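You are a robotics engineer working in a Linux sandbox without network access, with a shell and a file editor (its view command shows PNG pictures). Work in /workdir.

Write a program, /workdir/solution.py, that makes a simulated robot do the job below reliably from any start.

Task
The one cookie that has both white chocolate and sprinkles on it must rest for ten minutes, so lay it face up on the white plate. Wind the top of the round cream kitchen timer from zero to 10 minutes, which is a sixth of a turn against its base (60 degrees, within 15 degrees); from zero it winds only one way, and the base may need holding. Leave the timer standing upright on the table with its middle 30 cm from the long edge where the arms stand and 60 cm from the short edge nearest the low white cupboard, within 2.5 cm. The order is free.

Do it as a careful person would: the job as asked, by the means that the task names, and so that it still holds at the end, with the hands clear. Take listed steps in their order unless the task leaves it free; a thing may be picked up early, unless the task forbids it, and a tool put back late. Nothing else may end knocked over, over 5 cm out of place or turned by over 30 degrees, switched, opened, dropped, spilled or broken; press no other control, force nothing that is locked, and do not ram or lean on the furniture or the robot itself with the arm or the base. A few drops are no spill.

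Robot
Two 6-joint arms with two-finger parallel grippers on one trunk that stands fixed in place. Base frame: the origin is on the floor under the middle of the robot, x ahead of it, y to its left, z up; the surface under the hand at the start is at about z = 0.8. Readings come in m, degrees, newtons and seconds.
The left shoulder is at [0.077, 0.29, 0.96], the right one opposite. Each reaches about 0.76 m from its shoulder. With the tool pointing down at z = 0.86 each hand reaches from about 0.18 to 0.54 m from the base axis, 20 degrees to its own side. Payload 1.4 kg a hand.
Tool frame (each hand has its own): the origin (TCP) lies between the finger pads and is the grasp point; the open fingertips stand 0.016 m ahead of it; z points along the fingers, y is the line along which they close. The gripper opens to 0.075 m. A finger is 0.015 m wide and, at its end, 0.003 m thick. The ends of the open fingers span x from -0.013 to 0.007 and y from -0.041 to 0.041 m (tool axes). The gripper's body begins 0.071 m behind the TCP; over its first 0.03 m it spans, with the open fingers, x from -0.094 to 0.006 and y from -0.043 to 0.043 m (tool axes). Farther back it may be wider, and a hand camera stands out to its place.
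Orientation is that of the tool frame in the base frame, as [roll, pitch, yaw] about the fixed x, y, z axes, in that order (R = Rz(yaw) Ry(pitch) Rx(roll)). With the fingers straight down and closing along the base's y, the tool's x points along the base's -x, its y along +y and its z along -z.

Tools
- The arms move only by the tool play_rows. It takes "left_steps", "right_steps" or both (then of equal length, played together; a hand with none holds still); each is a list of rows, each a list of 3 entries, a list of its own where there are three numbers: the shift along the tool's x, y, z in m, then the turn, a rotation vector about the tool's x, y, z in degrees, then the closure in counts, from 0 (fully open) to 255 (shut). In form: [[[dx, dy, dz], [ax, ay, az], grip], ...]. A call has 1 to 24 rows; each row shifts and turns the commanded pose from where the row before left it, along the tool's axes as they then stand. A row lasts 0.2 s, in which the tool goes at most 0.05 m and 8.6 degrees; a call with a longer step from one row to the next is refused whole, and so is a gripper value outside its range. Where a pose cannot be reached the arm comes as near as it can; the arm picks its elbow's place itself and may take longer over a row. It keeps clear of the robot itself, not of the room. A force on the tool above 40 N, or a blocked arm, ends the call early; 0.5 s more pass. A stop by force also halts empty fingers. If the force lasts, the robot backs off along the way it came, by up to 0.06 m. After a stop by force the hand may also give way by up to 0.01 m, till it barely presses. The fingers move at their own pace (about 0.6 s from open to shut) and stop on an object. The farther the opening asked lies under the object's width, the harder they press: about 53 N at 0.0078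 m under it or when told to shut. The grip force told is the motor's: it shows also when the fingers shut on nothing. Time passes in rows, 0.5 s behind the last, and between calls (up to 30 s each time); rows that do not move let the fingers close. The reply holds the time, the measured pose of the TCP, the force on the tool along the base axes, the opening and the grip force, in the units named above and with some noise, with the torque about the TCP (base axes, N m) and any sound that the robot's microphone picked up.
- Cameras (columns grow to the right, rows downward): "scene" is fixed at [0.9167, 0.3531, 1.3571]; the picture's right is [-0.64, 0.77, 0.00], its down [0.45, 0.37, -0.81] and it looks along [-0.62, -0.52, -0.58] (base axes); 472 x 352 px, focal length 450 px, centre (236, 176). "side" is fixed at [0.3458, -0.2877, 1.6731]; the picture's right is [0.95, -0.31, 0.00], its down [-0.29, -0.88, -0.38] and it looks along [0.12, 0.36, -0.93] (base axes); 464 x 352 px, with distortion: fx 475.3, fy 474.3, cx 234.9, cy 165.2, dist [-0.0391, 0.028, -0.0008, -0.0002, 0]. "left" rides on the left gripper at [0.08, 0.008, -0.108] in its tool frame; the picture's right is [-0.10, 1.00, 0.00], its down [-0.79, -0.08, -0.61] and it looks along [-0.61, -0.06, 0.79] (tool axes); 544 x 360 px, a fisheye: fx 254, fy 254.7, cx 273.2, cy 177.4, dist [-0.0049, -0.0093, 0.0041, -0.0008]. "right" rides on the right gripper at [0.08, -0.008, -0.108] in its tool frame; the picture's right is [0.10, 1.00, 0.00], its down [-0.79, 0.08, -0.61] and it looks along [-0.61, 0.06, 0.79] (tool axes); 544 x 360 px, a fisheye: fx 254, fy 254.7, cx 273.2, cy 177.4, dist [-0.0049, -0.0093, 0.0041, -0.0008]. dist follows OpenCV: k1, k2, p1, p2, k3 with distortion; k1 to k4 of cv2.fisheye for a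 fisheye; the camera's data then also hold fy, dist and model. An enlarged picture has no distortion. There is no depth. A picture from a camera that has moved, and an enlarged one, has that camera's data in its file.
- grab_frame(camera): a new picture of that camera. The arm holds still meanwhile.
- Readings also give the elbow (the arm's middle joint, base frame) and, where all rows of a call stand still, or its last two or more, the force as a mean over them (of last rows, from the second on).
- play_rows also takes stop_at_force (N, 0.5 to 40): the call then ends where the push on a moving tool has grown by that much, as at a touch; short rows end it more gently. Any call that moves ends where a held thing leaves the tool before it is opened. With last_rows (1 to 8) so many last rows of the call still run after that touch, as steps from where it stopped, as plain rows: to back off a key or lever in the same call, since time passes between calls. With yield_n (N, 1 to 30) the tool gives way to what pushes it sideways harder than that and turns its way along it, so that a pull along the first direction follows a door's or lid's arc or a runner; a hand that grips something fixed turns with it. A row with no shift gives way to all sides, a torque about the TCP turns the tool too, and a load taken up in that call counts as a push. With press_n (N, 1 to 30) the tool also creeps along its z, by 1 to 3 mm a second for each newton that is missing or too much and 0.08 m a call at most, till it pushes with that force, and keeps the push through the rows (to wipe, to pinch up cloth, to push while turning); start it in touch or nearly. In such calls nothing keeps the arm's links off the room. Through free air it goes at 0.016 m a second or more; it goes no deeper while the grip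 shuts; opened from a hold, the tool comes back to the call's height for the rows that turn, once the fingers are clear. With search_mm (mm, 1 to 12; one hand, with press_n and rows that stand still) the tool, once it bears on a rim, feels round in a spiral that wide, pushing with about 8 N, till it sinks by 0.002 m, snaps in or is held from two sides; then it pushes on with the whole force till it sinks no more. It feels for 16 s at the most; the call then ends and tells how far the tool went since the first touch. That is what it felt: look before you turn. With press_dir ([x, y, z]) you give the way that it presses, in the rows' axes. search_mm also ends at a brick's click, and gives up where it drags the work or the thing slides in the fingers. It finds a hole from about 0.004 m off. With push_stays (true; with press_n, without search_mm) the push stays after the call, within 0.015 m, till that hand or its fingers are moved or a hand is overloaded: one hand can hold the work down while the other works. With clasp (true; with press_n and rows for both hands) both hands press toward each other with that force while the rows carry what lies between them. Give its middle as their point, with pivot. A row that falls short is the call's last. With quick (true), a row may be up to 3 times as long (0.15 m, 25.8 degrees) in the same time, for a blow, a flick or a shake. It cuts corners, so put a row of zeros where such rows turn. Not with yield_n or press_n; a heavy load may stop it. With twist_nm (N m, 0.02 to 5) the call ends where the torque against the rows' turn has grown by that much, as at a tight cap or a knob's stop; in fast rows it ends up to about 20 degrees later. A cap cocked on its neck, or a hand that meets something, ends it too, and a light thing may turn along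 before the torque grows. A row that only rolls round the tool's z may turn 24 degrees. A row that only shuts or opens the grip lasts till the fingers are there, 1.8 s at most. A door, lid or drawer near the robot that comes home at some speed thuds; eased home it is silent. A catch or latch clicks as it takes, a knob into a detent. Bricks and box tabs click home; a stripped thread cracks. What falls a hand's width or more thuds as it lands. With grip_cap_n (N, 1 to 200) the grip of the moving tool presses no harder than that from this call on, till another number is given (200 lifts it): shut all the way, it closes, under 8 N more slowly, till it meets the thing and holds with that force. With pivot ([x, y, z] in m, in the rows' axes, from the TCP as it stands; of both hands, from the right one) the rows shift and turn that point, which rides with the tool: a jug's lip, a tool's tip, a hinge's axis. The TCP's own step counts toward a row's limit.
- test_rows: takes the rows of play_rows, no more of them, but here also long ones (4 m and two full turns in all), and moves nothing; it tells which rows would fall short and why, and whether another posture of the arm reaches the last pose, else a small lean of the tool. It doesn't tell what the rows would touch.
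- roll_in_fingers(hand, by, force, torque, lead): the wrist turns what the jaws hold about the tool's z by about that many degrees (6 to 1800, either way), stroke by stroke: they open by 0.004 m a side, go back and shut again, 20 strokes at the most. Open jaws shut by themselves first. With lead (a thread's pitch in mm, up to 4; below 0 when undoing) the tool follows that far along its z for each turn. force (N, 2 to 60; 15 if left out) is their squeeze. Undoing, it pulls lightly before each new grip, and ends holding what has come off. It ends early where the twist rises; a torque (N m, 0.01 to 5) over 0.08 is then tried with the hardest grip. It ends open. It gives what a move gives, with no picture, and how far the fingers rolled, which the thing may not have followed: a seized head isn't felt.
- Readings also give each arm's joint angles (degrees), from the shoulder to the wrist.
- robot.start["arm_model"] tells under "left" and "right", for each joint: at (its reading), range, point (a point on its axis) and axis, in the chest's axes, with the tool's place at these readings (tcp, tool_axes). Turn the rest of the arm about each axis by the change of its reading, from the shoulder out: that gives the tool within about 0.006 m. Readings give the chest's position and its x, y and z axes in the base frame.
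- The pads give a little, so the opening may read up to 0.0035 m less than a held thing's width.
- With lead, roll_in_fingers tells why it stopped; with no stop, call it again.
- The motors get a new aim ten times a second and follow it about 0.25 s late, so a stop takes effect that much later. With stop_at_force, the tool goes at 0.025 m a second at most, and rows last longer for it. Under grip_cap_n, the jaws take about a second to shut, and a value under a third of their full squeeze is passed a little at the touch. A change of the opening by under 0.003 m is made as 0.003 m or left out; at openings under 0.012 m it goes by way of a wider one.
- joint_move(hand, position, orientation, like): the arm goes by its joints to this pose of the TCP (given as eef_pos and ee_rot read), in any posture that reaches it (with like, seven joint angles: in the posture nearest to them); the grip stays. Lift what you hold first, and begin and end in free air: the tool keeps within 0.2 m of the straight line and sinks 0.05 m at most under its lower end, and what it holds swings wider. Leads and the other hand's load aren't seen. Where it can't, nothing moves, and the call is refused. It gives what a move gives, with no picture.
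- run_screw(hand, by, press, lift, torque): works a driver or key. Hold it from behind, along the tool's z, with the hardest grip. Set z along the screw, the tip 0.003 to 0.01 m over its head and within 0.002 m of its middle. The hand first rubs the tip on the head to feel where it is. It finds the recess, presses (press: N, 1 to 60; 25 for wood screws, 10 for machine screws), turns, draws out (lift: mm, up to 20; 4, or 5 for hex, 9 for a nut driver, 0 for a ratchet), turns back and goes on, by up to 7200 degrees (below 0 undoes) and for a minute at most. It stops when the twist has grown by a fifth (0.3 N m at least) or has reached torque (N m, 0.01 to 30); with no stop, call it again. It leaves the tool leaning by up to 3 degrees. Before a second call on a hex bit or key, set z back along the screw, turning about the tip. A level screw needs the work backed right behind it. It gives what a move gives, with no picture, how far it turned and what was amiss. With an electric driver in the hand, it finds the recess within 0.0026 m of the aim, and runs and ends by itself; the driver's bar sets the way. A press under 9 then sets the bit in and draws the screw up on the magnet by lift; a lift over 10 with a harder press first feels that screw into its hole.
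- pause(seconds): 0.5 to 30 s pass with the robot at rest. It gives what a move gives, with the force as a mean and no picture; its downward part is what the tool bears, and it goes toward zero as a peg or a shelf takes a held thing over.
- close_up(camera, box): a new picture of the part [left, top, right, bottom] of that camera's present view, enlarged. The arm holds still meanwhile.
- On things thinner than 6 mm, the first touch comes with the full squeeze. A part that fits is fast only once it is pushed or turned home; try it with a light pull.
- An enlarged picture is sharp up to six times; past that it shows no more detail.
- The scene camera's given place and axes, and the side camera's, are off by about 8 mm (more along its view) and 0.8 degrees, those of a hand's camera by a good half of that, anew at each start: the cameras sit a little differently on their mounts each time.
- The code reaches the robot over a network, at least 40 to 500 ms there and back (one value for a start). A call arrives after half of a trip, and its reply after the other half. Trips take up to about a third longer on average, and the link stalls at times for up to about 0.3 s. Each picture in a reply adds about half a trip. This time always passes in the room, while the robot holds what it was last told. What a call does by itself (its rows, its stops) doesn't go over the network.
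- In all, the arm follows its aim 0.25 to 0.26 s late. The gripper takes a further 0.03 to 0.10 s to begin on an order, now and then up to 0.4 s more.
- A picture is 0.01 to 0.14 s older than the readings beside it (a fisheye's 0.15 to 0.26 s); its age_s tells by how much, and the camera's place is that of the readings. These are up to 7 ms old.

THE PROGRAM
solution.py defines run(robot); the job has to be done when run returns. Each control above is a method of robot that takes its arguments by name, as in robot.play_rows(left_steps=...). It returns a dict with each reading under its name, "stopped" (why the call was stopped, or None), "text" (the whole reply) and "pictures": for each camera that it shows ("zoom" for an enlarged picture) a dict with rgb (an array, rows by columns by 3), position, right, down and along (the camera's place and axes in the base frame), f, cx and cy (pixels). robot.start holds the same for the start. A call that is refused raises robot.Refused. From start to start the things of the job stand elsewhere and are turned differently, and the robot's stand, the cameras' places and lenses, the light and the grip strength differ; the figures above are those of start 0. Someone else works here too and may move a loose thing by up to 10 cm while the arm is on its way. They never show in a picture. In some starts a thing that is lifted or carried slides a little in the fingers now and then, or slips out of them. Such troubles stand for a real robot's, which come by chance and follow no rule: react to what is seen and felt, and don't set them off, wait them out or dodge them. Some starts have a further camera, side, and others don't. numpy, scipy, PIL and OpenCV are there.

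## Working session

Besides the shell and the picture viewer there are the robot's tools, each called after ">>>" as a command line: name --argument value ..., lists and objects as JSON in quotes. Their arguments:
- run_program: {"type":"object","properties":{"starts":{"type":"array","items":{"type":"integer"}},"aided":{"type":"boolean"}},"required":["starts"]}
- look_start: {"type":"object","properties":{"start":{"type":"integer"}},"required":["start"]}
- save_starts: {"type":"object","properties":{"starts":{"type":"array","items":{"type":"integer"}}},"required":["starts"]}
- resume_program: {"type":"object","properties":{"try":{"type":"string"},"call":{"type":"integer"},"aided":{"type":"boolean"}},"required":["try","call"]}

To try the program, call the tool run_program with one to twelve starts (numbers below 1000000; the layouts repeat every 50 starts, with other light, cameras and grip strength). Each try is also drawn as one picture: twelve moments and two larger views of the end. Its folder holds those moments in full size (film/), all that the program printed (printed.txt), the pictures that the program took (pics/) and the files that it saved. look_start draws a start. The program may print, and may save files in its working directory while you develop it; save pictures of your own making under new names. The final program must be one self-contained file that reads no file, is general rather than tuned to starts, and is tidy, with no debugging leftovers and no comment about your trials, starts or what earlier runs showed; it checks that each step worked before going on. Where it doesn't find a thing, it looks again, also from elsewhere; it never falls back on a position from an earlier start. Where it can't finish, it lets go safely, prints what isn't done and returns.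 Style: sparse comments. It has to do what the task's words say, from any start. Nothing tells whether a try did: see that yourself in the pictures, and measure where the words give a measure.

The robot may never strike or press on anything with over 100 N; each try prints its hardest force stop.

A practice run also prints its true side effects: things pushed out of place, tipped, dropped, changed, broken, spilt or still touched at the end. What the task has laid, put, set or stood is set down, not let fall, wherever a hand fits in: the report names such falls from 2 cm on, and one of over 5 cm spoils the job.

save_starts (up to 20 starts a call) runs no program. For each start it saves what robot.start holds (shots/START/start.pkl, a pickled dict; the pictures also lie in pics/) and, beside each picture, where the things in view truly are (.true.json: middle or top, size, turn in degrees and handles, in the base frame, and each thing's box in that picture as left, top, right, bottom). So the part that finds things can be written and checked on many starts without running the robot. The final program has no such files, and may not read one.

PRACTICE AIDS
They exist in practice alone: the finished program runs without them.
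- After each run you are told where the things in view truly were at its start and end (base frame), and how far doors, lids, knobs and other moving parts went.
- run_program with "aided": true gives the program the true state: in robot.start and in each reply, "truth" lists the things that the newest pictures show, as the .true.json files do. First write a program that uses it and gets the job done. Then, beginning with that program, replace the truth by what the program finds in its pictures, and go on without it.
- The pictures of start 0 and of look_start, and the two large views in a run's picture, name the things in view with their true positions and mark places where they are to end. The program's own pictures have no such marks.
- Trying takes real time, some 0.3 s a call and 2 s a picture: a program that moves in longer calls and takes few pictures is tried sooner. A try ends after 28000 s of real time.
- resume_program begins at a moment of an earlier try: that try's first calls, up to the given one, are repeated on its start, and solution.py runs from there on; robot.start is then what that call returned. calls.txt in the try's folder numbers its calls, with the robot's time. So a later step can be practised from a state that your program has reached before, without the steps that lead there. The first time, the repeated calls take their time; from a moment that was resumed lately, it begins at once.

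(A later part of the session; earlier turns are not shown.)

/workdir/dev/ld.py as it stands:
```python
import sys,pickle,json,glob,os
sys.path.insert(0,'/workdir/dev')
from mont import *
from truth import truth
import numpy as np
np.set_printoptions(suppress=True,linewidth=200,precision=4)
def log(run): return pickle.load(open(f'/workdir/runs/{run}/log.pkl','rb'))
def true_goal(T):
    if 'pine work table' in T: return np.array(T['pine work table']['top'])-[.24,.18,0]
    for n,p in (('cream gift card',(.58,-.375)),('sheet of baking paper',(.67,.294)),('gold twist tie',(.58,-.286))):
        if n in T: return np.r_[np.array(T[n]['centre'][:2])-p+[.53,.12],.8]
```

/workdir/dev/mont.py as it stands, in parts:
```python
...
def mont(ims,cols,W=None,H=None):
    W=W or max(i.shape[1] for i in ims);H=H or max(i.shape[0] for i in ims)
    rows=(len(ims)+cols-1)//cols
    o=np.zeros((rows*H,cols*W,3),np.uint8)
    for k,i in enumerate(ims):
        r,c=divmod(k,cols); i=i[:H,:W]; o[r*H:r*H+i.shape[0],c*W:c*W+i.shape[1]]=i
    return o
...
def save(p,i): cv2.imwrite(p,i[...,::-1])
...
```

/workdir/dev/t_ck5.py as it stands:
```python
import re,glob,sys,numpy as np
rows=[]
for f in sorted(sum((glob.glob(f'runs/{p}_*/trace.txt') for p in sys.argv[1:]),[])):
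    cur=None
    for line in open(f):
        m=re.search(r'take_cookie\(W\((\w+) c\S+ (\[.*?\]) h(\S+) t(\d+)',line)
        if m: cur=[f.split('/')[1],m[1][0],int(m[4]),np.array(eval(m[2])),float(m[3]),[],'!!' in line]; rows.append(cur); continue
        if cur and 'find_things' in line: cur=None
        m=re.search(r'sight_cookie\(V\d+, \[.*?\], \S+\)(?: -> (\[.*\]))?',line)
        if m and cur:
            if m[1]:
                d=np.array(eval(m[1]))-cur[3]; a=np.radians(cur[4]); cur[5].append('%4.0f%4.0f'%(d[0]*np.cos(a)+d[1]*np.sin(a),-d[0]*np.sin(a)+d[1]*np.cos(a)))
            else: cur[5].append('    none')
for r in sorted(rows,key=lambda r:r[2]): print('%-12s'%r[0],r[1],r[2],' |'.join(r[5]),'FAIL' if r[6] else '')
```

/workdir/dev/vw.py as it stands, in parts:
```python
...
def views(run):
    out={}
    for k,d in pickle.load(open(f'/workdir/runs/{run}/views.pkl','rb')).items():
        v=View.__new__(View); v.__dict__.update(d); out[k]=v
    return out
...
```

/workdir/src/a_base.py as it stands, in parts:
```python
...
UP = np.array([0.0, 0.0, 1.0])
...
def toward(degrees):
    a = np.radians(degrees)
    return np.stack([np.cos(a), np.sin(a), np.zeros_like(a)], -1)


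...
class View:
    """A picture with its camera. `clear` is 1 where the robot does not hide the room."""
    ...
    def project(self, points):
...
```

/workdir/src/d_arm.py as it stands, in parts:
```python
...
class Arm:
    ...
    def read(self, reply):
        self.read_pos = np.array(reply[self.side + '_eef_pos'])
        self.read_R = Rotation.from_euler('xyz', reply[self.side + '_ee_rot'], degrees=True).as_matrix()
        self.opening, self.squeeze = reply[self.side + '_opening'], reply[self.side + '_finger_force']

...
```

>>> run_program --starts '[14,29,30,31,32,33,34,35,36,37,38,39]'

```text
start 14: the program ran to its end; ended at 647 s after 392 calls; force stops 0; side effects: none; picture: runs/048_start14/film.png
truly, at the start (base frame, m): sprinkled dipped cookie middle [0.421, 0.056, 0.804], turned 59.0 degrees; side plate middle [0.605, 0.003, 0.81], turned 86.0 degrees; dial middle [0.726, 0.143, 0.848], turned to 0.0 degrees (shut 0.0, open 355.0); kitchen timer middle [0.726, 0.143, 0.817], turned 8.0 degrees; pine work table top [0.82, 0.4, 0.8], turned -90.0 degrees; bent silver twist tie middle [0.477, -0.237, 0.801]; gold twist tie middle [0.63, -0.186, 0.801]; pink twist tie middle [0.63, -0.207, 0.801]; small glass bowl of sprinkles middle [0.663, 0.427, 0.815], turned -90.0 degrees; small steel spoon middle [0.706, 0.274, 0.805], turned -102.0 degrees
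truly, at the end (base frame, m): sprinkled dipped cookie middle [0.602, 0.014, 0.81], turned 44.0 degrees; side plate middle [0.605, 0.003, 0.81], turned 86.0 degrees; dial middle [0.588, 0.218, 0.848], turned to 61.1 degrees (shut 0.0, open 355.0); kitchen timer middle [0.588, 0.218, 0.817], turned -42.0 degrees; pine work table top [0.82, 0.4, 0.8], turned -90.0 degrees; bent silver twist tie middle [0.477, -0.237, 0.801]
truly, parts that move: dial turns from 0 (shut) to 355 (open) degrees: 0 at the start, 0 to 77.9 on the way, 61.1 at the end
Looking again: the left arm was stopped: stopped in row 1 (left hand): the held thing left the tool; the commanded pose is now the measured one.
Looking again: the timer is no longer where it was.
Looking again: the cookie is no longer where it was.
Looking again: the cookie is no longer where it was.
Looking again: the cookie is no longer where it was.
Done.

start 29: the program ran to its end; ended at 270 s after 182 calls; force stops 0; side effects: none; picture: runs/048_start29/film.png
truly, at the start (base frame, m): sprinkled dipped cookie middle [0.407, 0.068, 0.804], turned 143.0 degrees; side plate middle [0.61, -0.059, 0.81], turned 85.0 degrees; dial middle [0.68, 0.107, 0.848], turned to 0.0 degrees (shut 0.0, open 355.0); kitchen timer middle [0.68, 0.107, 0.817], turned 26.0 degrees; pine work table top [0.77, 0.4, 0.8], turned -90.0 degrees; bent silver twist tie middle [0.427, -0.237, 0.801]; gold twist tie middle [0.58, -0.186, 0.801]; small steel spoon middle [0.656, 0.274, 0.805], turned -102.0 degrees; pink twist tie middle [0.58, -0.207, 0.801]; small glass bowl of sprinkles middle [0.613, 0.427, 0.815], turned -90.0 degrees; near right dipped cookie middle [0.665, 0.36, 0.804], turned -90.0 degrees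; cream gift card middle [0.58, -0.275, 0.8], turned -4.0 degrees; sheet of baking paper middle [0.67, 0.394, 0.8], its own corners [[0.527, 0.473, 0.8], [0.528, 0.314, 0.8], [0.813, 0.315, 0.8], [0.812, 0.474, 0.8]], 100% lying open
truly, at the end (base frame, m): sprinkled dipped cookie middle [0.615, -0.054, 0.81], turned 130.0 degrees; side plate middle [0.61, -0.06, 0.81], turned 85.0 degrees; dial middle [0.527, 0.219, 0.848], turned to 58.8 degrees (shut 0.0, open 355.0); kitchen timer middle [0.527, 0.219, 0.817], turned -36.0 degrees; pine work table top [0.77, 0.4, 0.8], turned -90.0 degrees; bent silver twist tie middle [0.427, -0.237, 0.801]; cream gift card middle [0.58, -0.275, 0.8], turned -4.0 degrees; pen middle [0.6, -0.35, 0.805], turned -2.0 degrees; small glass bowl of sprinkles middle [0.613, 0.427, 0.815], turned -90.0 degrees; pink twist tie middle [0.58, -0.207, 0.801]; gold twist tie middle [0.58, -0.186, 0.801]
truly, parts that move: dial turns from 0 (shut) to 355 (open) degrees: 0 at the start, 0 to 61.3 on the way, 58.8 at the end
Done.

start 30: the program ran to its end; ended at 304 s after 183 calls; force stops 0; side effects: none; picture: runs/048_start30/film.png
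truly, at the start (base frame, m): sprinkled dipped cookie middle [0.42, -0.071, 0.804], turned 32.0 degrees; side plate middle [0.579, -0.065, 0.81], turned 76.0 degrees; dial middle [0.436, 0.1, 0.848], turned to 0.0 degrees (shut 0.0, open 355.0); kitchen timer middle [0.436, 0.1, 0.817], turned 138.0 degrees; pine work table top [0.72, 0.4, 0.8], turned -90.0 degrees; bent silver twist tie middle [0.377, -0.237, 0.801]; gold twist tie middle [0.53, -0.186, 0.801]; pink twist tie middle [0.53, -0.206, 0.801]; cream gift card middle [0.53, -0.275, 0.8], turned -4.0 degrees; pen middle [0.55, -0.35, 0.805], turned -2.0 degrees; small steel spoon middle [0.606, 0.274, 0.805], turned -102.0 degrees; small glass bowl of sprinkles middle [0.563, 0.427, 0.815], turned -90.0 degrees; near right dipped cookie middle [0.615, 0.36, 0.804], turned -90.0 degrees; sheet of baking paper middle [0.62, 0.394, 0.8], its own corners [[0.477, 0.474, 0.8], [0.478, 0.315, 0.8], [0.763, 0.315, 0.8], [0.762, 0.474, 0.8]], 100% lying open
truly, at the end (base frame, m): sprinkled dipped cookie middle [0.577, -0.062, 0.81], turned 13.0 degrees; side plate middle [0.579, -0.065, 0.81], turned 76.0 degrees; dial middle [0.475, 0.221, 0.848], turned to 61.7 degrees (shut 0.0, open 355.0); kitchen timer middle [0.475, 0.221, 0.817], turned -149.0 degrees; pine work table top [0.72, 0.4, 0.8], turned -90.0 degrees; bent silver twist tie middle [0.377, -0.237, 0.801]; pen middle [0.55, -0.35, 0.805], turned -2.0 degrees; cream gift card middle [0.53, -0.275, 0.8], turned -4.0 degrees; pink twist tie middle [0.53, -0.206, 0.801]; small glass bowl of sprinkles middle [0.563, 0.427, 0.815], turned -90.0 degrees; gold twist tie middle [0.53, -0.186, 0.801]; near right dipped cookie middle [0.615, 0.36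, 0.804], turned -90.0 degrees; small steel spoon middle [0.606, 0.274, 0.805], turned -102.0 degrees; sheet of baking paper middle [0.62, 0.394, 0.8], its own corners [[0.477, 0.474, 0.8], [0.478, 0.315, 0.8], [0.763, 0.315, 0.8], [0.762, 0.474, 0.8]], 100% lying open
truly, parts that move: dial turns from 0 (shut) to 355 (open) degrees: 0 at the start, 0 to 64.6 on the way, 61.7 at the end
Looking again: the cookie is no longer where it was.
Done.

start 31: the program ran to its end; ended at 262 s after 170 calls; force stops 0; side effects: none; picture: runs/048_start31/film.png
truly, at the start (base frame, m): sprinkled dipped cookie middle [0.413, -0.058, 0.804], turned -124.0 degrees; side plate middle [0.582, -0.076, 0.81], turned -178.0 degrees; dial middle [0.439, 0.031, 0.848], turned to 0.0 degrees (shut 0.0, open 355.0); kitchen timer middle [0.439, 0.031, 0.817], turned 170.0 degrees; pine work table top [0.72, 0.35, 0.8], turned -90.0 degrees; bent silver twist tie middle [0.377, -0.287, 0.801]; pen middle [0.55, -0.4, 0.805], turned -2.0 degrees; cream gift card middle [0.53, -0.325, 0.8], turned -4.0 degrees; small steel spoon middle [0.606, 0.224, 0.805], turned -102.0 degrees; pink twist tie middle [0.53, -0.257, 0.801]; gold twist tie middle [0.53, -0.236, 0.801]; small glass bowl of sprinkles middle [0.563, 0.377, 0.815], turned -90.0 degrees; near right dipped cookie middle [0.615, 0.31, 0.804], turned -90.0 degrees; sheet of baking paper middle [0.62, 0.344, 0.8], its own corners [[0.477, 0.423, 0.8], [0.478, 0.264, 0.8], [0.763, 0.265, 0.8], [0.762, 0.424, 0.8]], 100% lying open
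truly, at the end (base frame, m): sprinkled dipped cookie middle [0.585, -0.076, 0.81], turned -140.0 degrees; side plate middle [0.582, -0.076, 0.81], turned -178.0 degrees; dial middle [0.48, 0.172, 0.848], turned to 64.6 degrees (shut 0.0, open 355.0); kitchen timer middle [0.48, 0.172, 0.817], turned -148.0 degrees; pine work table top [0.72, 0.35, 0.8], turned -90.0 degrees; bent silver twist tie middle [0.377, -0.287, 0.801]; cream gift card middle [0.53, -0.325, 0.8], turned -4.0 degrees; pen middle [0.55, -0.4, 0.805], turned -2.0 degrees; pink twist tie middle [0.53, -0.257, 0.801]; small glass bowl of sprinkles middle [0.563, 0.377, 0.815], turned -90.0 degrees; gold twist tie middle [0.53, -0.236, 0.801]; stirring spoon middle [0.475, 0.68, 0.807], turned -82.0 degrees; near right dipped cookie middle [0.615, 0.31, 0.804], turned -90.0 degrees; sheet of baking paper middle [0.62, 0.344, 0.8], its own corners [[0.477, 0.423, 0.8], [0.478, 0.264, 0.8], [0.763, 0.265, 0.8], [0.762, 0.424, 0.8]], 100% lying open
truly, parts that move: dial turns from 0 (shut) to 355 (open) degrees: 0 at the start, 0 to 67.3 on the way, 64.6 at the end
Done.

start 32: the program ran to its end; ended at 263 s after 169 calls; force stops 0; side effects: none; picture: runs/048_start32/film.png
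truly, at the start (base frame, m): sprinkled dipped cookie middle [0.365, -0.072, 0.804], turned 39.0 degrees; side plate middle [0.639, -0.064, 0.81], turned -99.0 degrees; dial middle [0.526, 0.095, 0.848], turned to 0.0 degrees (shut 0.0, open 355.0); kitchen timer middle [0.526, 0.095, 0.817], turned 13.0 degrees; pine work table top [0.77, 0.35, 0.8], turned -90.0 degrees; bent silver twist tie middle [0.427, -0.287, 0.801]; gold twist tie middle [0.58, -0.236, 0.801]; pink twist tie middle [0.58, -0.257, 0.801]; cream gift card middle [0.58, -0.325, 0.8], turned -4.0 degrees; small steel spoon middle [0.656, 0.224, 0.805], turned -102.0 degrees; small glass bowl of sprinkles middle [0.613, 0.377, 0.815], turned -90.0 degrees; pen middle [0.6, -0.4, 0.805], turned -2.0 degrees; near right dipped cookie middle [0.665, 0.31, 0.804], turned -90.0 degrees
truly, at the end (base frame, m): sprinkled dipped cookie middle [0.64, -0.065, 0.81], turned 34.0 degrees; side plate middle [0.639, -0.064, 0.81], turned -99.0 degrees; dial middle [0.531, 0.168, 0.848], turned to 63.9 degrees (shut 0.0, open 355.0); kitchen timer middle [0.531, 0.168, 0.817], turned -49.0 degrees; pine work table top [0.77, 0.35, 0.8], turned -90.0 degrees; bent silver twist tie middle [0.427, -0.287, 0.801]; cream gift card middle [0.58, -0.325, 0.8], turned -4.0 degrees; pen middle [0.6, -0.4, 0.805], turned -2.0 degrees; pink twist tie middle [0.58, -0.257, 0.801]; small glass bowl of sprinkles middle [0.613, 0.377, 0.815], turned -90.0 degrees; gold twist tie middle [0.58, -0.236, 0.801]
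truly, parts that move: dial turns from 0 (shut) to 355 (open) degrees: 0 at the start, 0 to 66 on the way, 63.9 at the end
Done.

start 33: the program ran to its end; ended at 285 s after 174 calls; force stops 0; side effects: none; picture: runs/048_start33/film.png
truly, at the start (base frame, m): sprinkled dipped cookie middle [0.353, -0.083, 0.804], turned -52.0 degrees; side plate middle [0.607, -0.074, 0.81], turned -165.0 degrees; dial middle [0.555, 0.085, 0.848], turned to 0.0 degrees (shut 0.0, open 355.0); kitchen timer middle [0.555, 0.085, 0.817], turned 63.0 degrees; pine work table top [0.77, 0.4, 0.8], turned -90.0 degrees; bent silver twist tie middle [0.427, -0.237, 0.801]; gold twist tie middle [0.58, -0.186, 0.801]; pink twist tie middle [0.58, -0.207, 0.801]; cream gift card middle [0.58, -0.275, 0.8], turned -4.0 degrees; small steel spoon middle [0.656, 0.274, 0.805], turned -102.0 degrees; small glass bowl of sprinkles middle [0.613, 0.427, 0.815], turned -90.0 degrees; pen middle [0.6, -0.35, 0.805], turned -2.0 degrees; near right dipped cookie middle [0.665, 0.36, 0.804], turned -90.0 degrees; sheet of baking paper middle [0.67, 0.394, 0.8], its own corners [[0.527, 0.473, 0.8], [0.528, 0.314, 0.8], [0.813, 0.315, 0.8], [0.812, 0.474, 0.8]], 100% lying open
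truly, at the end (base frame, m): sprinkled dipped cookie middle [0.609, -0.071, 0.81], turned -65.0 degrees; side plate middle [0.607, -0.074, 0.81], turned -165.0 degrees; dial middle [0.528, 0.221, 0.848], turned to 58.8 degrees (shut 0.0, open 355.0); kitchen timer middle [0.528, 0.221, 0.817], turned -26.0 degrees; pine work table top [0.77, 0.4, 0.8], turned -90.0 degrees; bent silver twist tie middle [0.427, -0.237, 0.801]; cream gift card middle [0.58, -0.275, 0.8], turned -4.0 degrees; pen middle [0.6, -0.35, 0.805], turned -2.0 degrees; small glass bowl of sprinkles middle [0.613, 0.427, 0.815], turned -90.0 degrees; pink twist tie middle [0.58, -0.207, 0.801]; gold twist tie middle [0.58, -0.186, 0.801]
truly, parts that move: dial turns from 0 (shut) to 355 (open) degrees: 0 at the start, 0 to 62.2 on the way, 58.8 at the end; peg jaw turns from 0 (shut) to 14 (open) degrees: -0 at the start, -0 to -0 on the way, -0 at the end
Done.

start 34: the program ran to its end; ended at 430 s after 227 calls; force stops 0; side effects: none; picture: runs/048_start34/film.png
truly, at the start (base frame, m): sprinkled dipped cookie middle [0.449, -0.095, 0.804], turned 75.0 degrees; side plate middle [0.644, -0.111, 0.81], turned 98.0 degrees; dial middle [0.659, 0.091, 0.848], turned to 0.0 degrees (shut 0.0, open 355.0); kitchen timer middle [0.659, 0.091, 0.817], turned 34.0 degrees; pine work table top [0.77, 0.35, 0.8], turned -90.0 degrees; bent silver twist tie middle [0.427, -0.287, 0.801]; pen middle [0.6, -0.4, 0.805], turned -2.0 degrees; cream gift card middle [0.58, -0.325, 0.8], turned -4.0 degrees; pink twist tie middle [0.58, -0.256, 0.801]; gold twist tie middle [0.58, -0.236, 0.801]; small steel spoon middle [0.656, 0.224, 0.805], turned -102.0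 degrees; small glass bowl of sprinkles middle [0.613, 0.377, 0.815], turned -90.0 degrees
truly, at the end (base frame, m): sprinkled dipped cookie middle [0.645, -0.109, 0.81], turned 66.0 degrees; side plate middle [0.644, -0.111, 0.81], turned 98.0 degrees; dial middle [0.536, 0.17, 0.848], turned to 62.3 degrees (shut 0.0, open 355.0); kitchen timer middle [0.536, 0.17, 0.817], turned -42.0 degrees; pine work table top [0.77, 0.35, 0.8], turned -90.0 degrees; bent silver twist tie middle [0.427, -0.287, 0.801]; cream gift card middle [0.58, -0.325, 0.8], turned -4.0 degrees; pen middle [0.6, -0.4, 0.805], turned -2.0 degrees; pink twist tie middle [0.58, -0.256, 0.801]; small glass bowl of sprinkles middle [0.613, 0.377, 0.815], turned -90.0 degrees; gold twist tie middle [0.58, -0.236, 0.801]
truly, parts that move: dial turns from 0 (shut) to 355 (open) degrees: 0 at the start, 0 to 65.6 on the way, 62.3 at the end; peg jaw turns from 0 (shut) to 14 (open) degrees: -0 at the start, -0 to -0 on the way, -0 at the end
Looking again: the left arm was stopped: stopped in row 1 (left hand): the held thing left the tool; the commanded pose is now the measured one.
Looking again: the timer is no longer where it was.
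Done.

start 35: the program ran to its end; ended at 251 s after 169 calls; force stops 0; side effects: none; picture: runs/048_start35/film.png
truly, at the start (base frame, m): sprinkled dipped cookie middle [0.396, -0.161, 0.804], turned 112.0 degrees; side plate middle [0.557, -0.13, 0.81], turned 75.0 degrees; dial middle [0.436, 0.063, 0.848], turned to 0.0 degrees (shut 0.0, open 355.0); kitchen timer middle [0.436, 0.063, 0.817], turned 157.0 degrees; pine work table top [0.72, 0.3, 0.8], turned -90.0 degrees; bent silver twist tie middle [0.377, -0.337, 0.801]; gold twist tie middle [0.53, -0.286, 0.801]; pink twist tie middle [0.53, -0.307, 0.801]; cream gift card middle [0.53, -0.375, 0.8], turned -4.0 degrees; small steel spoon middle [0.606, 0.174, 0.805], turned -102.0 degrees; pen middle [0.55, -0.45, 0.805], turned -2.0 degrees; small glass bowl of sprinkles middle [0.563, 0.327, 0.815], turned -90.0 degrees; near right dipped cookie middle [0.615, 0.26, 0.804], turned -90.0 degrees; sheet of baking paper middle [0.62, 0.294, 0.8], its own corners [[0.477, 0.373, 0.8], [0.478, 0.214, 0.8], [0.763, 0.215, 0.8], [0.762, 0.374, 0.8]], 100% lying open; far right dipped cookie middle [0.68, 0.251, 0.804], turned -90.0 degrees; pink gift card middle [0.72, -0.355, 0.8], turned -86.0 degrees
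truly, at the end (base frame, m): sprinkled dipped cookie middle [0.553, -0.125, 0.81], turned 108.0 degrees; side plate middle [0.557, -0.13, 0.81], turned 75.0 degrees; dial middle [0.484, 0.116, 0.848], turned to 59.5 degrees (shut 0.0, open 355.0); kitchen timer middle [0.484, 0.116, 0.817], turned -170.0 degrees; pine work table top [0.72, 0.3, 0.8], turned -90.0 degrees; bent silver twist tie middle [0.377, -0.337, 0.801]; cream gift card middle [0.53, -0.375, 0.8], turned -4.0 degrees; pink twist tie middle [0.53, -0.307, 0.801]; gold twist tie middle [0.53, -0.286, 0.801]; pen middle [0.55, -0.45, 0.805], turned -2.0 degrees; small glass bowl of sprinkles middle [0.563, 0.327, 0.815], turned -90.0 degrees; stirring spoon middle [0.475, 0.63, 0.807], turned -82.0 degrees; sheet of baking paper middle [0.62, 0.294, 0.8], its own corners [[0.477, 0.373, 0.8], [0.478, 0.214, 0.8], [0.763, 0.215, 0.8], [0.762, 0.374, 0.8]], 100% lying open; near right dipped cookie middle [0.615, 0.26, 0.804], turned -90.0 degrees
truly, parts that move: dial turns from 0 (shut) to 355 (open) degrees: 0 at the start, 0 to 61.6 on the way, 59.5 at the end
Done.

start 36: the program ran to its end; ended at 307 s after 193 calls; force stops 0; side effects: none; picture: runs/048_start36/film.png
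truly, at the start (base frame, m): sprinkled dipped cookie middle [0.315, -0.122, 0.804], turned 103.0 degrees; side plate middle [0.61, -0.062, 0.81], turned -96.0 degrees; dial middle [0.439, 0.013, 0.848], turned to 0.0 degrees (shut 0.0, open 355.0); kitchen timer middle [0.439, 0.013, 0.817], turned -130.0 degrees; pine work table top [0.72, 0.35, 0.8], turned -90.0 degrees; bent silver twist tie middle [0.377, -0.287, 0.801]; gold twist tie middle [0.53, -0.236, 0.801]; pink twist tie middle [0.53, -0.257, 0.801]; cream gift card middle [0.53, -0.325, 0.8], turned -4.0 degrees; pen middle [0.55, -0.4, 0.805], turned -2.0 degrees; small steel spoon middle [0.606, 0.224, 0.805], turned -102.0 degrees
truly, at the end (base frame, m): sprinkled dipped cookie middle [0.617, -0.057, 0.81], turned 90.0 degrees; side plate middle [0.61, -0.062, 0.81], turned -96.0 degrees; dial middle [0.482, 0.169, 0.848], turned to 62.2 degrees (shut 0.0, open 355.0); kitchen timer middle [0.482, 0.169, 0.817], turned -108.0 degrees; pine work table top [0.72, 0.35, 0.8], turned -90.0 degrees; bent silver twist tie middle [0.377, -0.287, 0.801]; cream gift card middle [0.53, -0.325, 0.8], turned -4.0 degrees; pen middle [0.55, -0.4, 0.805], turned -2.0 degrees; pink twist tie middle [0.53, -0.257, 0.801]; gold twist tie middle [0.53, -0.236, 0.801]; small glass bowl of sprinkles middle [0.563, 0.377, 0.815], turned -90.0 degrees; stirring spoon middle [0.475, 0.68, 0.807], turned -82.0 degrees; near right dipped cookie middle [0.615, 0.31, 0.804], turned -90.0 degrees; sheet of baking paper middle [0.62, 0.344, 0.8], its own corners [[0.477, 0.423, 0.8], [0.478, 0.264, 0.8], [0.763, 0.265, 0.8], [0.762, 0.424, 0.8]], 100% lying open
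truly, parts that move: dial turns from 0 (shut) to 355 (open) degrees: 0 at the start, 0 to 65.7 on the way, 62.2 at the end
Done.

start 37: the program ran to its end; ended at 319 s after 181 calls; force stops 0; side effects: none; picture: runs/048_start37/film.png
truly, at the start (base frame, m): sprinkled dipped cookie middle [0.39, 0.012, 0.804], turned -166.0 degrees; side plate middle [0.594, -0.085, 0.81], turned 92.0 degrees; dial middle [0.584, 0.126, 0.848], turned to 0.0 degrees (shut 0.0, open 355.0); kitchen timer middle [0.584, 0.126, 0.817], turned 83.0 degrees; pine work table top [0.77, 0.35, 0.8], turned -90.0 degrees; bent silver twist tie middle [0.427, -0.287, 0.801]; gold twist tie middle [0.58, -0.236, 0.801]; pink twist tie middle [0.58, -0.256, 0.801]; cream gift card middle [0.58, -0.325, 0.8], turned -4.0 degrees; small glass bowl of sprinkles middle [0.613, 0.377, 0.815], turned -90.0 degrees; small steel spoon middle [0.656, 0.224, 0.805], turned -102.0 degrees
truly, at the end (base frame, m): sprinkled dipped cookie middle [0.599, -0.079, 0.81], turned -179.0 degrees; side plate middle [0.594, -0.085, 0.81], turned 92.0 degrees; dial middle [0.534, 0.173, 0.848], turned to 61.8 degrees (shut 0.0, open 355.0); kitchen timer middle [0.534, 0.173, 0.817], turned -165.0 degrees; pine work table top [0.77, 0.35, 0.8], turned -90.0 degrees; bent silver twist tie middle [0.427, -0.287, 0.801]; cream gift card middle [0.58, -0.325, 0.8], turned -4.0 degrees; pen middle [0.6, -0.4, 0.805], turned -2.0 degrees; pink twist tie middle [0.58, -0.256, 0.801]; gold twist tie middle [0.58, -0.236, 0.801]; small glass bowl of sprinkles middle [0.613, 0.377, 0.815], turned -90.0 degrees; stirring spoon middle [0.525, 0.68, 0.807], turned -82.0 degrees
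truly, parts that move: dial turns from 0 (shut) to 355 (open) degrees: 0 at the start, 0 to 64.7 on the way, 61.8 at the end
Looking again: the timer is no longer where it was.
Done.

start 38: the program ran to its end; ended at 288 s after 177 calls; force stops 0; side effects: none; picture: runs/048_start38/film.png
truly, at the start (base frame, m): sprinkled dipped cookie middle [0.427, -0.117, 0.804], turned -24.0 degrees; side plate middle [0.68, -0.131, 0.81], turned -10.0 degrees; dial middle [0.568, 0.06, 0.848], turned to 0.0 degrees (shut 0.0, open 355.0); kitchen timer middle [0.568, 0.06, 0.817], turned 23.0 degrees; pine work table top [0.82, 0.35, 0.8], turned -90.0 degrees; bent silver twist tie middle [0.477, -0.287, 0.801]; pen middle [0.65, -0.4, 0.805], turned -2.0 degrees; cream gift card middle [0.63, -0.325, 0.8], turned -4.0 degrees
truly, at the end (base frame, m): sprinkled dipped cookie middle [0.685, -0.131, 0.81], turned -35.0 degrees; side plate middle [0.68, -0.131, 0.81], turned -10.0 degrees; dial middle [0.582, 0.167, 0.848], turned to 59.9 degrees (shut 0.0, open 355.0); kitchen timer middle [0.582, 0.167, 0.817], turned -51.0 degrees; pine work table top [0.82, 0.35, 0.8], turned -90.0 degrees; bent silver twist tie middle [0.477, -0.287, 0.801]
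truly, parts that move: dial turns from 0 (shut) to 355 (open) degrees: 0 at the start, 0 to 63 on the way, 59.9 at the end; peg jaw turns from 0 (shut) to 14 (open) degrees: -0 at the start, -0 to -0 on the way, -0 at the end; peg jaw turns from 0 (shut) to 14 (open) degrees: -0 at the start, -0 to -0 on the way, -0 at the end
Looking again: the timer is no longer where it was.
Done.

start 39: the program ran to its end; ended at 351 s after 217 calls; force stops 0; side effects: none; picture: runs/048_start39/film.png
truly, at the start (base frame, m): sprinkled dipped cookie middle [0.545, -0.157, 0.804], turned -97.0 degrees; side plate middle [0.68, -0.14, 0.81], turned -90.0 degrees; dial middle [0.604, 0.017, 0.848], turned to 0.0 degrees (shut 0.0, open 355.0); kitchen timer middle [0.604, 0.017, 0.817], turned 84.0 degrees; pine work table top [0.82, 0.35, 0.8], turned -90.0 degrees; bent silver twist tie middle [0.477, -0.287, 0.801]; gold twist tie middle [0.63, -0.236, 0.801]; pink twist tie middle [0.63, -0.257, 0.801]; cream gift card middle [0.63, -0.325, 0.8], turned -4.0 degrees
truly, at the end (base frame, m): sprinkled dipped cookie middle [0.686, -0.138, 0.81], turned -69.0 degrees; side plate middle [0.68, -0.14, 0.81], turned -90.0 degrees; dial middle [0.577, 0.174, 0.848], turned to 65.5 degrees (shut 0.0, open 355.0); kitchen timer middle [0.577, 0.174, 0.817], turned -179.0 degrees; pine work table top [0.82, 0.35, 0.8], turned -90.0 degrees; bent silver twist tie middle [0.477, -0.287, 0.801]
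truly, parts that move: dial turns from 0 (shut) to 355 (open) degrees: 0 at the start, 0 to 67.7 on the way, 65.5 at the end; peg jaw turns from 0 (shut) to 14 (open) degrees: -0 at the start, -0 to -0 on the way, -0 at the end; peg jaw turns from 0 (shut) to 14 (open) degrees: -0 at the start, -0 to -0 on the way, -0 at the end; peg jaw turns from 0 (shut) to 14 (open) degrees: -0 at the start, -0 to -0 on the way, -0 at the end
Looking again: the timer is no longer where it was.
Looking again: the cookie is no longer where it was.
Done.
```

```bash
cd /workdir && python dev/t_ck5.py 048; grep -n "take_cookie\|sight_cookie\|find_cookie" runs/048_start14/trace.txt | cut -c1-170 | head -50; for s in 14 34; do grep -n -B12 "move.*left the tool" runs/048_start$s/trace.txt | cut -c1-200; done
```

```text
048_start35  r 22   -3  -1 |  -4  -2 |  -2   1 
048_start30  r 30   -4   1 |    none FAIL
048_start30  r 30   -2   0 |  -6   0 |  -7   3 
048_start31  r 30    3  -1 |   5  -1 |   9  -1 
048_start37  r 30   -1   1 |   1   1 |   5   2 
048_start29  r 38   -1  -0 |   0   0 |   5   2 
048_start33  r 38   -3   1 |  -2   2 |  -3   3 
048_start36  r 38    3  -2 |   3  -2 | -15 -17 
048_start14  r 42    8  24 FAIL
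048_start14  r 42   18   2 FAIL
048_start32  r 42   -7   5 |  -8   3 |  -9   2 
048_start34  r 42   -6   2 |  -6   2 |  -6   1 
048_start14  l 46  -24   5 FAIL
048_start14  l 46   -6  -0 |  -9  -2 | -10   0 
048_start38  r 46   -3   1 |  -4   2 | -11   3 
048_start39  r 46   -0  -1 |  -6  -0 |    none FAIL
048_start39  r 46   -2  -0 |  -6  -2 |  25  -0 
23: 20  22.1   find_cookie(V6) -> [425.7, 56.0, 800.0]
24: 20  22.1     sight_cookie(V6, [427.7, 54.0, 800.0], 0.300) -> [425.7, 56.0, 800.0]
76: 51 106.3   find_cookie(V14) -> [425.7, 56.0, 800.0]
77: 51 106.3     sight_cookie(V14, [425.7, 56.0, 800.0], 0.220) -> [425.7, 56.0, 800.0]
106: 67 133.7   find_cookie(V18) -> [425.7, 56.0, 800.0]
107: 67 133.7     sight_cookie(V18, [425.7, 56.0, 800.0], 0.220) -> [425.7, 56.0, 800.0]
172:109 200.9   find_cookie(V29) -> [425.7, 56.0, 800.0]
173:109 200.9     sight_cookie(V29, [425.7, 56.0, 800.0], 0.220) -> [425.7, 56.0, 800.0]
177:110 200.9   take_cookie(W(right c0.3 [425.7, 56.0, 800.0] h34 t42)) !! Setback('the cookie is no longer where it was')
188:119 221.3     sight_cookie(V31, [425.7, 56.0, 800.0], 0.180) -> [418.7, 80.0, 800.0]
197:123 226.2   find_cookie(V32) -> [425.7, 56.0, 800.0]
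198:123 226.2     sight_cookie(V32, [425.7, 56.0, 800.0], 0.220) -> [425.7, 56.0, 800.0]
202:124 226.2   take_cookie(W(left c0.4 [425.7, 56.0, 800.0] h-34 t46)) !! Setback('the cookie is no longer where it was')
211:131 243.7     sight_cookie(V34, [425.7, 56.0, 800.0], 0.180) -> [408.7, 74.0, 800.0]
220:135 248.4   find_cookie(V35) -> [425.7, 57.0, 800.0]
221:135 248.4     sight_cookie(V35, [869.7, -138.0, 800.0], 0.300)
222:136 248.4     sight_cookie(V35, [427.7, 54.0, 800.0], 0.300) -> [425.7, 57.0, 800.0]
226:137 248.4   take_cookie(W(right c0.4 [425.7, 57.0, 800.0] h64 t42)) !! Setback('the cookie is no longer where it was')
237:146 272.2     sight_cookie(V37, [425.7, 57.0, 800.0], 0.180) -> [431.7, 74.0, 800.0]
246:150 277.3   find_cookie(V38) -> [425.7, 56.0, 800.0]
247:150 277.3     sight_cookie(V38, [877.7, -80.0, 800.0], 0.300)
248:151 277.3     sight_cookie(V38, [869.7, -138.0, 800.0], 0.300)
249:152 277.3     sight_cookie(V38, [427.7, 54.0, 800.0], 0.300) -> [425.7, 56.0, 800.0]
253:153 277.3   take_cookie(W(left c0.6 [425.7, 56.0, 800.0] h-4 t46)) -> [425.7, 55.6, 800.0]
262:160 299.6     sight_cookie(V40, [425.7, 56.0, 800.0], 0.180) -> [419.7, 56.0, 800.0]
268:165 306.6     sight_cookie(V41, [425.7, 56.0, 800.0], 0.100) -> [416.7, 55.0, 800.0]
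277:173 316.2     sight_cookie(V42, [425.7, 56.0, 800.0], 0.100) -> [415.7, 57.0, 800.0]
328:215 368.1   find_cookie(V44) -> [605.6, 10.5, 805.0]
329:215 368.1     sight_cookie(V44, [609.6, 2.5, 805.0], 0.220) -> [605.6, 10.5, 805.0]
531:341 564.3   find_cookie(V78) -> [605.6, 10.5, 805.0]
532:341 564.3     sight_cookie(V78, [605.6, 10.5, 805.0], 0.220) -> [605.6, 10.5, 805.0]
611:391 640.6   find_cookie(V90) -> [605.6, 10.5, 805.0]
612:391 640.6     sight_cookie(V90, [605.6, 10.5, 805.0], 0.220) -> [605.6, 10.5, 805.0]
52- 37  86.3     meet_timer(left) -> ([736.7, 136.0, 801.4] V13)
53- 37  86.3       look(left) -> V12 err [-4.3, -8.7, 19.0] rest [-7.8, 2.6, -5.6] n4
54- 38  86.3       sight_timer(V12, [731.6, 137.9, 800.0]) -> ([736.7, 136.0, 801.4] V13)
55- 39  86.3         fit_timer(V13, [731.6, 137.9, 800.0], 0.008) -> (0.811 [736.7, 136.0, 801.4])
56- 39  86.3     settle(left, [722.5, 138.5, 854.9], R(h-3.6 t62.0 r-0.0))
57- 39  86.3       move(left, [722.5, 138.5, 854.9], R(h-3.6 t62.0 r-0.0)) -> [2.4, -3.4, 0.5, 1.4, -1.3, 3.6] @ ([721.1, 139.8, 851.3] R(h-3.6 t61.8 r-0.1)) o74.9/0.0 f[-7.8, 2.0, 1.6]
58- 40  91.3       move(left, [722.5, 138.5, 854.9], R(h-3.6 t62.0 r-0.0)) -> [2.1, -5.1, 2.2, 0.2, -1.0, 1.5] @ ([722.4, 139.4, 853.4] R(h-3.7 t61.7 r-0.1)) o74.9/0.0 f[-6.9, 2.9, 1.2]
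59- 41  92.6     fingers(left, 0) @ ([723.6, 138.9, 854.2] R(h-3.8 t61.8 r0.2)) o60.5/40.6 f[-4.3, 1.3, 1.4]
60- 42  94.5   settle(left, [723.6, 138.9, 888.2], R(h-3.8 t61.8 r0.2))
61- 42  94.5     move(left, [723.6, 138.9, 888.2], R(h-3.8 t61.8 r0.2)) -> [-15.2, -52.7, 0.8, 5.1, -1.8, 30.9] @ ([718.5, 140.6, 857.3] R(h-3.8 t58.8 r0.9)) o60.5/39.8 f[3.3, -1.7, -4.5]
62- 43  96.2     move(left, [723.6, 138.9, 888.2], R(h-3.8 t61.8 r0.2)) -> [-3.5, -18.8, 3.9, 3.6, -1.3, 3.0] @ ([719.9, 140.2, 885.2] R(h-4.0 t60.7 r0.3)) o61.8/0.1 f[5.5, -2.0, -1.7]
63- 44  97.9   glide(left, [581.0, 224.2, 888.9], R(h-48.9 t62.0 r-0.0)) !! Setback('the left arm was stopped: stopped in row 1 (left hand): the held thing left the tool; the commanded pose is now the
64: 44  97.9     move(left, [673.6, 168.2, 886.4], R(h-19.0 t61.1 r0.1), 0.015, 6) !! Setback('the left arm was stopped: stopped in row 1 (left hand): the held thing left the tool; the commanded pose 
55- 39  95.8     meet_timer(left) -> ([661.8, 90.0, 801.1] V14)
56- 39  95.8       look(left) -> V13 err [-2.6, -5.0, 2.2] rest [-2.7, -1.0, -3.1] n6
57- 40  95.8       sight_timer(V13, [663.6, 89.8, 800.0]) -> ([661.8, 90.0, 801.1] V14)
58- 41  95.8         fit_timer(V14, [663.6, 89.8, 800.0], 0.008) -> (0.800 [661.8, 90.0, 801.1])
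59- 41  95.8     settle(left, [655.4, 89.7, 857.1], R(h0.8 t50.0 r0.0))
60- 41  95.8     fingers(left, 0) @ ([655.8, 90.6, 856.6] R(h0.7 t49.5 r0.2)) o60.8/43.5 f[-2.6, 0.7, 2.5]
61- 42 102.4   settle(left, [655.8, 90.6, 874.6], R(h0.7 t49.5 r0.2))
62- 42 102.4     move(left, [655.8, 90.6, 874.6], R(h0.7 t49.5 r0.2)) -> [-10.1, -25.9, 0.1, 3.9, -2.3, 16.4] @ ([651.9, 92.9, 858.2] R(h0.7 t48.1 r0.8)) o60.8/43.2 f[-8.8, 2.5, -2.6]
63- 43 103.9     move(left, [655.8, 90.6, 874.6], R(h0.7 t49.5 r0.2)) -> [-8.1, -32.9, 4.5, 3.9, -0.8, 8.5] @ ([652.0, 91.4, 866.0] R(h0.5 t47.7 r0.7)) o60.8/42.8 f[11.0, -5.1, -2.0]
64- 44 105.4     move(left, [655.8, 90.6, 874.6], R(h0.7 t49.5 r0.2)) -> [-4.0, -17.3, 3.1, 2.6, -0.3, 8.2] @ ([653.3, 90.9, 866.4] R(h0.6 t48.5 r0.5)) o60.8/43.8 f[1.6, -0.9, -2.0]
65- 45 107.0     move(left, [655.8, 90.6, 874.6], R(h0.7 t49.5 r0.2)) -> [7.3, 29.5, -2.6, -4.7, 0.9, -10.9] @ ([660.5, 89.7, 885.5] R(h0.9 t51.2 r-0.2)) o54.6/0.1 f[-2.0, 1.4, -1.1]
66- 46 108.5   glide(left, [532.0, 176.4, 875.1], R(h-75.5 t50.0 r0.0)) !! Setback('the left arm was stopped: stopped in row 1 (left hand): the held thing left the tool; the commanded pose is now the 
67: 46 108.5     move(left, [617.7, 118.6, 882.0], R(h-24.6 t50.9 r0.0), 0.015, 6) !! Setback('the left arm was stopped: stopped in row 1 (left hand): the held thing left the tool; the commanded pose 
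```

```bash
cd /workdir && cat > dev/t_ck4.py <<'EOF'
exec(open('/workdir/dev/vw.py').read())
import re
ims=[]
for arg in sys.argv[1:]:
  run,ks=arg.split(':'); ks=[int(k) for k in ks.split(',')]
  L=log(run); V=views(run)
  for line in open(f'runs/{run}/trace.txt'):
    m=re.match(r'\s*(\d+)\s+\S+\s+sight_cookie\(V(\d+), (\[.*?\]), (\S+)\)(?: -> (\[.*\]))?',line)
    if m and int(m[2]) in ks and L[int(m[1])][0]=='close_up':
        k=int(m[1]); v=V[int(m[2])]; z=View(L[k][2]['pictures']['zoom'],v.camera); z.pos,z.R=v.pos,v.R@v.given_R.T@z.R
        im=z.rgb.copy(); g=np.array(eval(m[3]))/1000; r=np.array(eval(m[5] or '[0,0,0]'))/1000
        for c,col in ((g,(0,255,0)),(r,(255,0,0))):
            for h in (0.004,):
                p=z.project(c+0.027*toward(np.arange(0,360,10.))+UP*h)
                for q in p: cv2.circle(im,tuple(int(a) for a in q),2,col,-1)
        im=cv2.resize(im,(400,int(400*im.shape[0]/im.shape[1])))[:400]
        ims.append(lab(im,run+' V'+m[2]))
save('view/ck.png',mont(ims,4))
EOF
python dev/t_ck4.py 048_start14:31,34,37,40; sed -n 177,189p runs/048_start14/trace.txt | cut -c1-220 | tail -4; grep -n "look(" runs/048_start14/trace.txt | cut -c1-150 | sed -n 8,24p
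```

```text
117 219.8       move(right, [379.4, 24.5, 900.2], R(h34.2 t42.0 r0.0), 0.015, 6) -> [-0.5, 3.1, 4.1, 0.7, 0.6, -0.5] @ ([378.8, 24.0, 900.7] R(h34.0 t42.2 r-0.1)) o74.9/0.1 f[-3.2, -4.5, -0.3]
118 221.3     look(right) -> V31 err [5.4, 3.8, -4.4] rest [-0.3, 5.3, -0.7] n3
119 221.3     sight_cookie(V31, [425.7, 56.0, 800.0], 0.180) -> [418.7, 80.0, 800.0]
120 221.3 park(left)
148: 92 179.8   look(left) -> V27 err [0.1, -1.5, 11.1] rest [-0.7, 4.4, -0.9] n9
187:118 221.3     look(right) -> V31 err [5.4, 3.8, -4.4] rest [-0.3, 5.3, -0.7] n3
210:130 243.7     look(left) -> V34 err [-9.7, 4.2, 2.8] rest [-0.7, 4.4, -0.9] n9
236:145 272.2     look(right) -> V37 err [5.8, 3.3, -4.3] rest [-0.3, 5.3, -0.7] n3
261:159 299.6     look(left) -> V40 err [-7.9, -11.4, 9.3] rest [-1.8, -9.9, 5.8] n10
267:164 306.6     look(left) -> V41 err [-6.7, -12.3, 11.7] rest [-0.9, -8.9, 1.3] n11
276:172 316.2     look(left) -> V42 err [-5.9, -11.8, 11.7] rest [-0.5, -7.6, 0.4] n12
343:223 383.3       look(left) -> V46 err [1.1, -6.6, 7.4] rest [-3.5, 2.1, -1.3] n13
352:227 390.5         look(left) -> V48 err [1.1, -6.4, 7.5] rest [-3.2, 2.2, -1.4] n14
359:231 396.6         look(left) -> V50 err [0.8, -8.5, 8.7] rest [-2.6, -0.0, -0.6] n15
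365:234 401.6         look(left) -> V52 err [0.4, -7.4, 8.0] rest [-5.8, 1.6, -3.0] n16
390:253 430.8       look(left) -> V54 err [0.4, -6.6, 6.5] rest [-4.2, 2.2, -1.9] n17
400:258 439.9         look(left) -> V56 err [2.0, -4.2, 10.2] rest [-0.5, 3.2, 0.9] n18
407:262 445.9         look(left) -> V58 err [2.4, -3.9, 10.3] rest [0.3, 3.3, 0.3] n19
414:266 452.0         look(left) -> V60 err [1.7, -2.0, 10.1] rest [-2.6, 5.6, -1.7] n20
438:284 477.8       look(left) -> V62 err [-0.2, -7.4, 5.2] rest [-6.1, 1.3, -3.2] n21
448:289 486.5         look(left) -> V64 err [1.4, -6.3, 9.3] rest [-1.2, 1.0, 0.4] n22
```

View /workdir/view/ck.png

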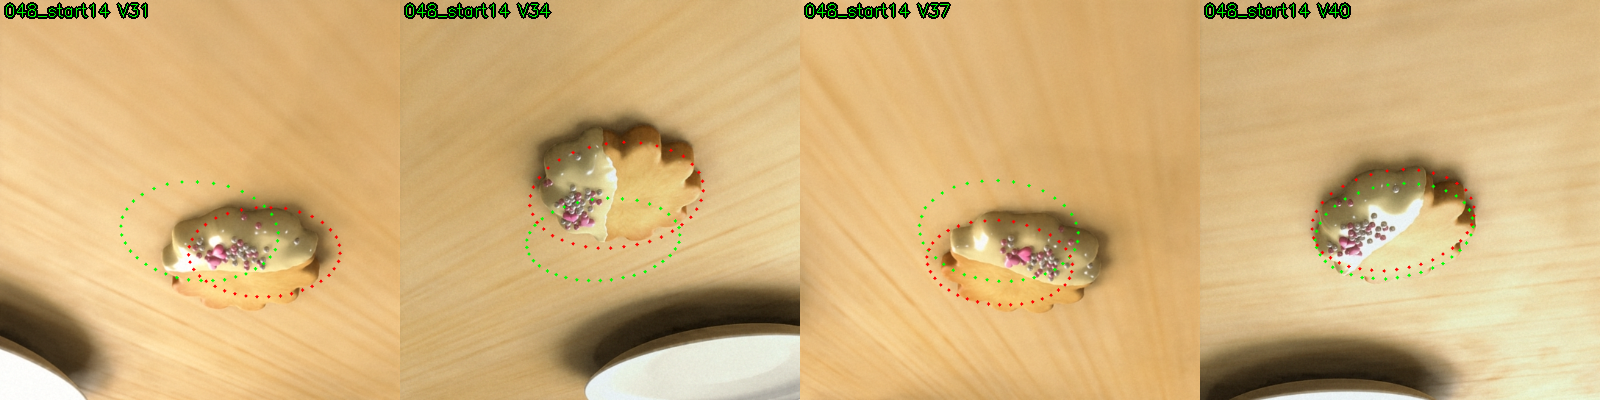

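```bash
cd /workdir && sed -n 75,113p src/b_reg.py; cat > dev/t_rg.py <<'EOF'
exec(open('/workdir/dev/vw.py').read())
import re,time
for run in sorted(sum((glob.glob(f'runs/{p}*') for p in sys.argv[1:]),[])):
    run=run.split('/')[1]
    last={'left':3,'right':3}; bad=[]; tot=0; ctx=''
    for line in open(f'runs/{run}/trace.txt'):
        m=re.search(r'(take_cookie|take_timer|read_dial|find_things|touch_down|glide|settle)',line)
        if m: ctx=m[1]
        m=re.search(r'look\((\w+)\) -> V(\d+).* n(\d+)',line)
        if m:
            tot+=1
            if int(m[3])==last[m[1]]: bad.append((int(m[2]),ctx))
            last[m[1]]=int(m[3])
    print(run,tot,bad)
EOF
python dev/t_rg.py 043 044 045 048
```

```text
        for scale in (reach, reach / 3, 1):
            error = least_squares(lambda e: np.r_[tolerant(errors(e), scale), e / spread], error,
                                  x_scale=spread, ftol=1e-4).x
        agree = int((np.linalg.norm(errors(error), axis=1) < 2).sum())
    return error, agree


def spread_of(degrees, metres):
    return np.repeat([math.radians(degrees), metres], 3)


def adjust(views, errors, prior):
    """Refines the errors of all views at once, by the patches that any two of them share."""
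    for reach in (12, 5):
        now = [v.moved(e) for v, e in zip(views, errors)]
        grains = [grain(v) for v in now]
        ties = []
        for i, j in itertools.combinations(range(len(views)), 2):
            found = match_patches(grains[i], grains[j], reach, 26)
            if found:
                ties.append((i, rays_to(now[i], found[0]), j, rays_to(now[j], found[1]), found[2]))
        height = sum(v.pos[2] - TABLE_Z for v in now)

        def residuals(x, scale):
            x = x.reshape(-1, 6)
            posed = [v.moved(e) for v, e in zip(views, x)]
            gaps = np.concatenate([misfit(posed[i].land(a), posed[j].land(b), w) for i, a, j, b, w in ties])
            return np.r_[tolerant(gaps * height / sum(v.pos[2] - TABLE_Z for v in posed), scale), prior(x)]

        for scale in (reach / 3, 1) if ties else ():
            errors = least_squares(residuals, np.ravel(errors), args=(scale,), x_scale=0.01, ftol=1e-4).x.reshape(-1, 6)
    return errors


def mosaic(views):
    grains = [grain(v) for v in views]
    weight = sum(w for _, w in grains)
    return sum(g * w for g, w in grains) / (weight + 1e-6), weight
043_start10 15 []
043_start11 12 []
043_start12 18 []
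043_start13 12 []
043_start14 25 [(8, 'glide'), (10, 'settle'), (15, 'glide'), (17, 'settle'), (19, 'settle'), (23, 'glide'), (25, 'settle'), (38, 'glide'), (40, 'settle'), (53, 'glide'), (55, 'settle'), (57, 'settle'), (61, 'glide'), (63, 'settle'), (67, 'glide'), (69, 'settle'), (71, 'settle'), (84, 'glide'), (86, 'settle'), (88, 'settle'), (101, 'glide'), (103, 'settle'), (116, 'glide'), (118, 'settle'), (120, 'settle')]
043_start15 18 []
043_start16 12 []
043_start17 13 []
043_start18 25 []
043_start19 12 []
043_start20 12 []
043_start9 12 [(34, 'glide')]
044_start14 42 [(8, 'glide'), (20, 'settle'), (33, 'glide'), (62, 'glide'), (72, 'glide'), (83, 'glide'), (94, 'glide'), (105, 'glide'), (116, 'glide')]
044_start18 13 []
044_start21 12 []
044_start22 32 [(52, 'settle'), (54, 'settle')]
044_start23 21 []
044_start24 12 []
044_start25 26 [(21, 'settle')]
044_start26 26 []
045_start14 42 [(8, 'glide'), (12, 'settle'), (37, 'settle')]
045_start22 17 []
045_start27 29 []
045_start28 17 []
048_start14 35 [(8, 'glide'), (12, 'settle'), (31, 'glide'), (34, 'glide'), (37, 'glide')]
048_start29 12 []
048_start30 14 []
048_start31 12 []
048_start32 12 []
048_start33 12 []
048_start34 17 []
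048_start35 12 []
048_start36 12 []
048_start37 13 []
048_start38 13 []
048_start39 17 []
```

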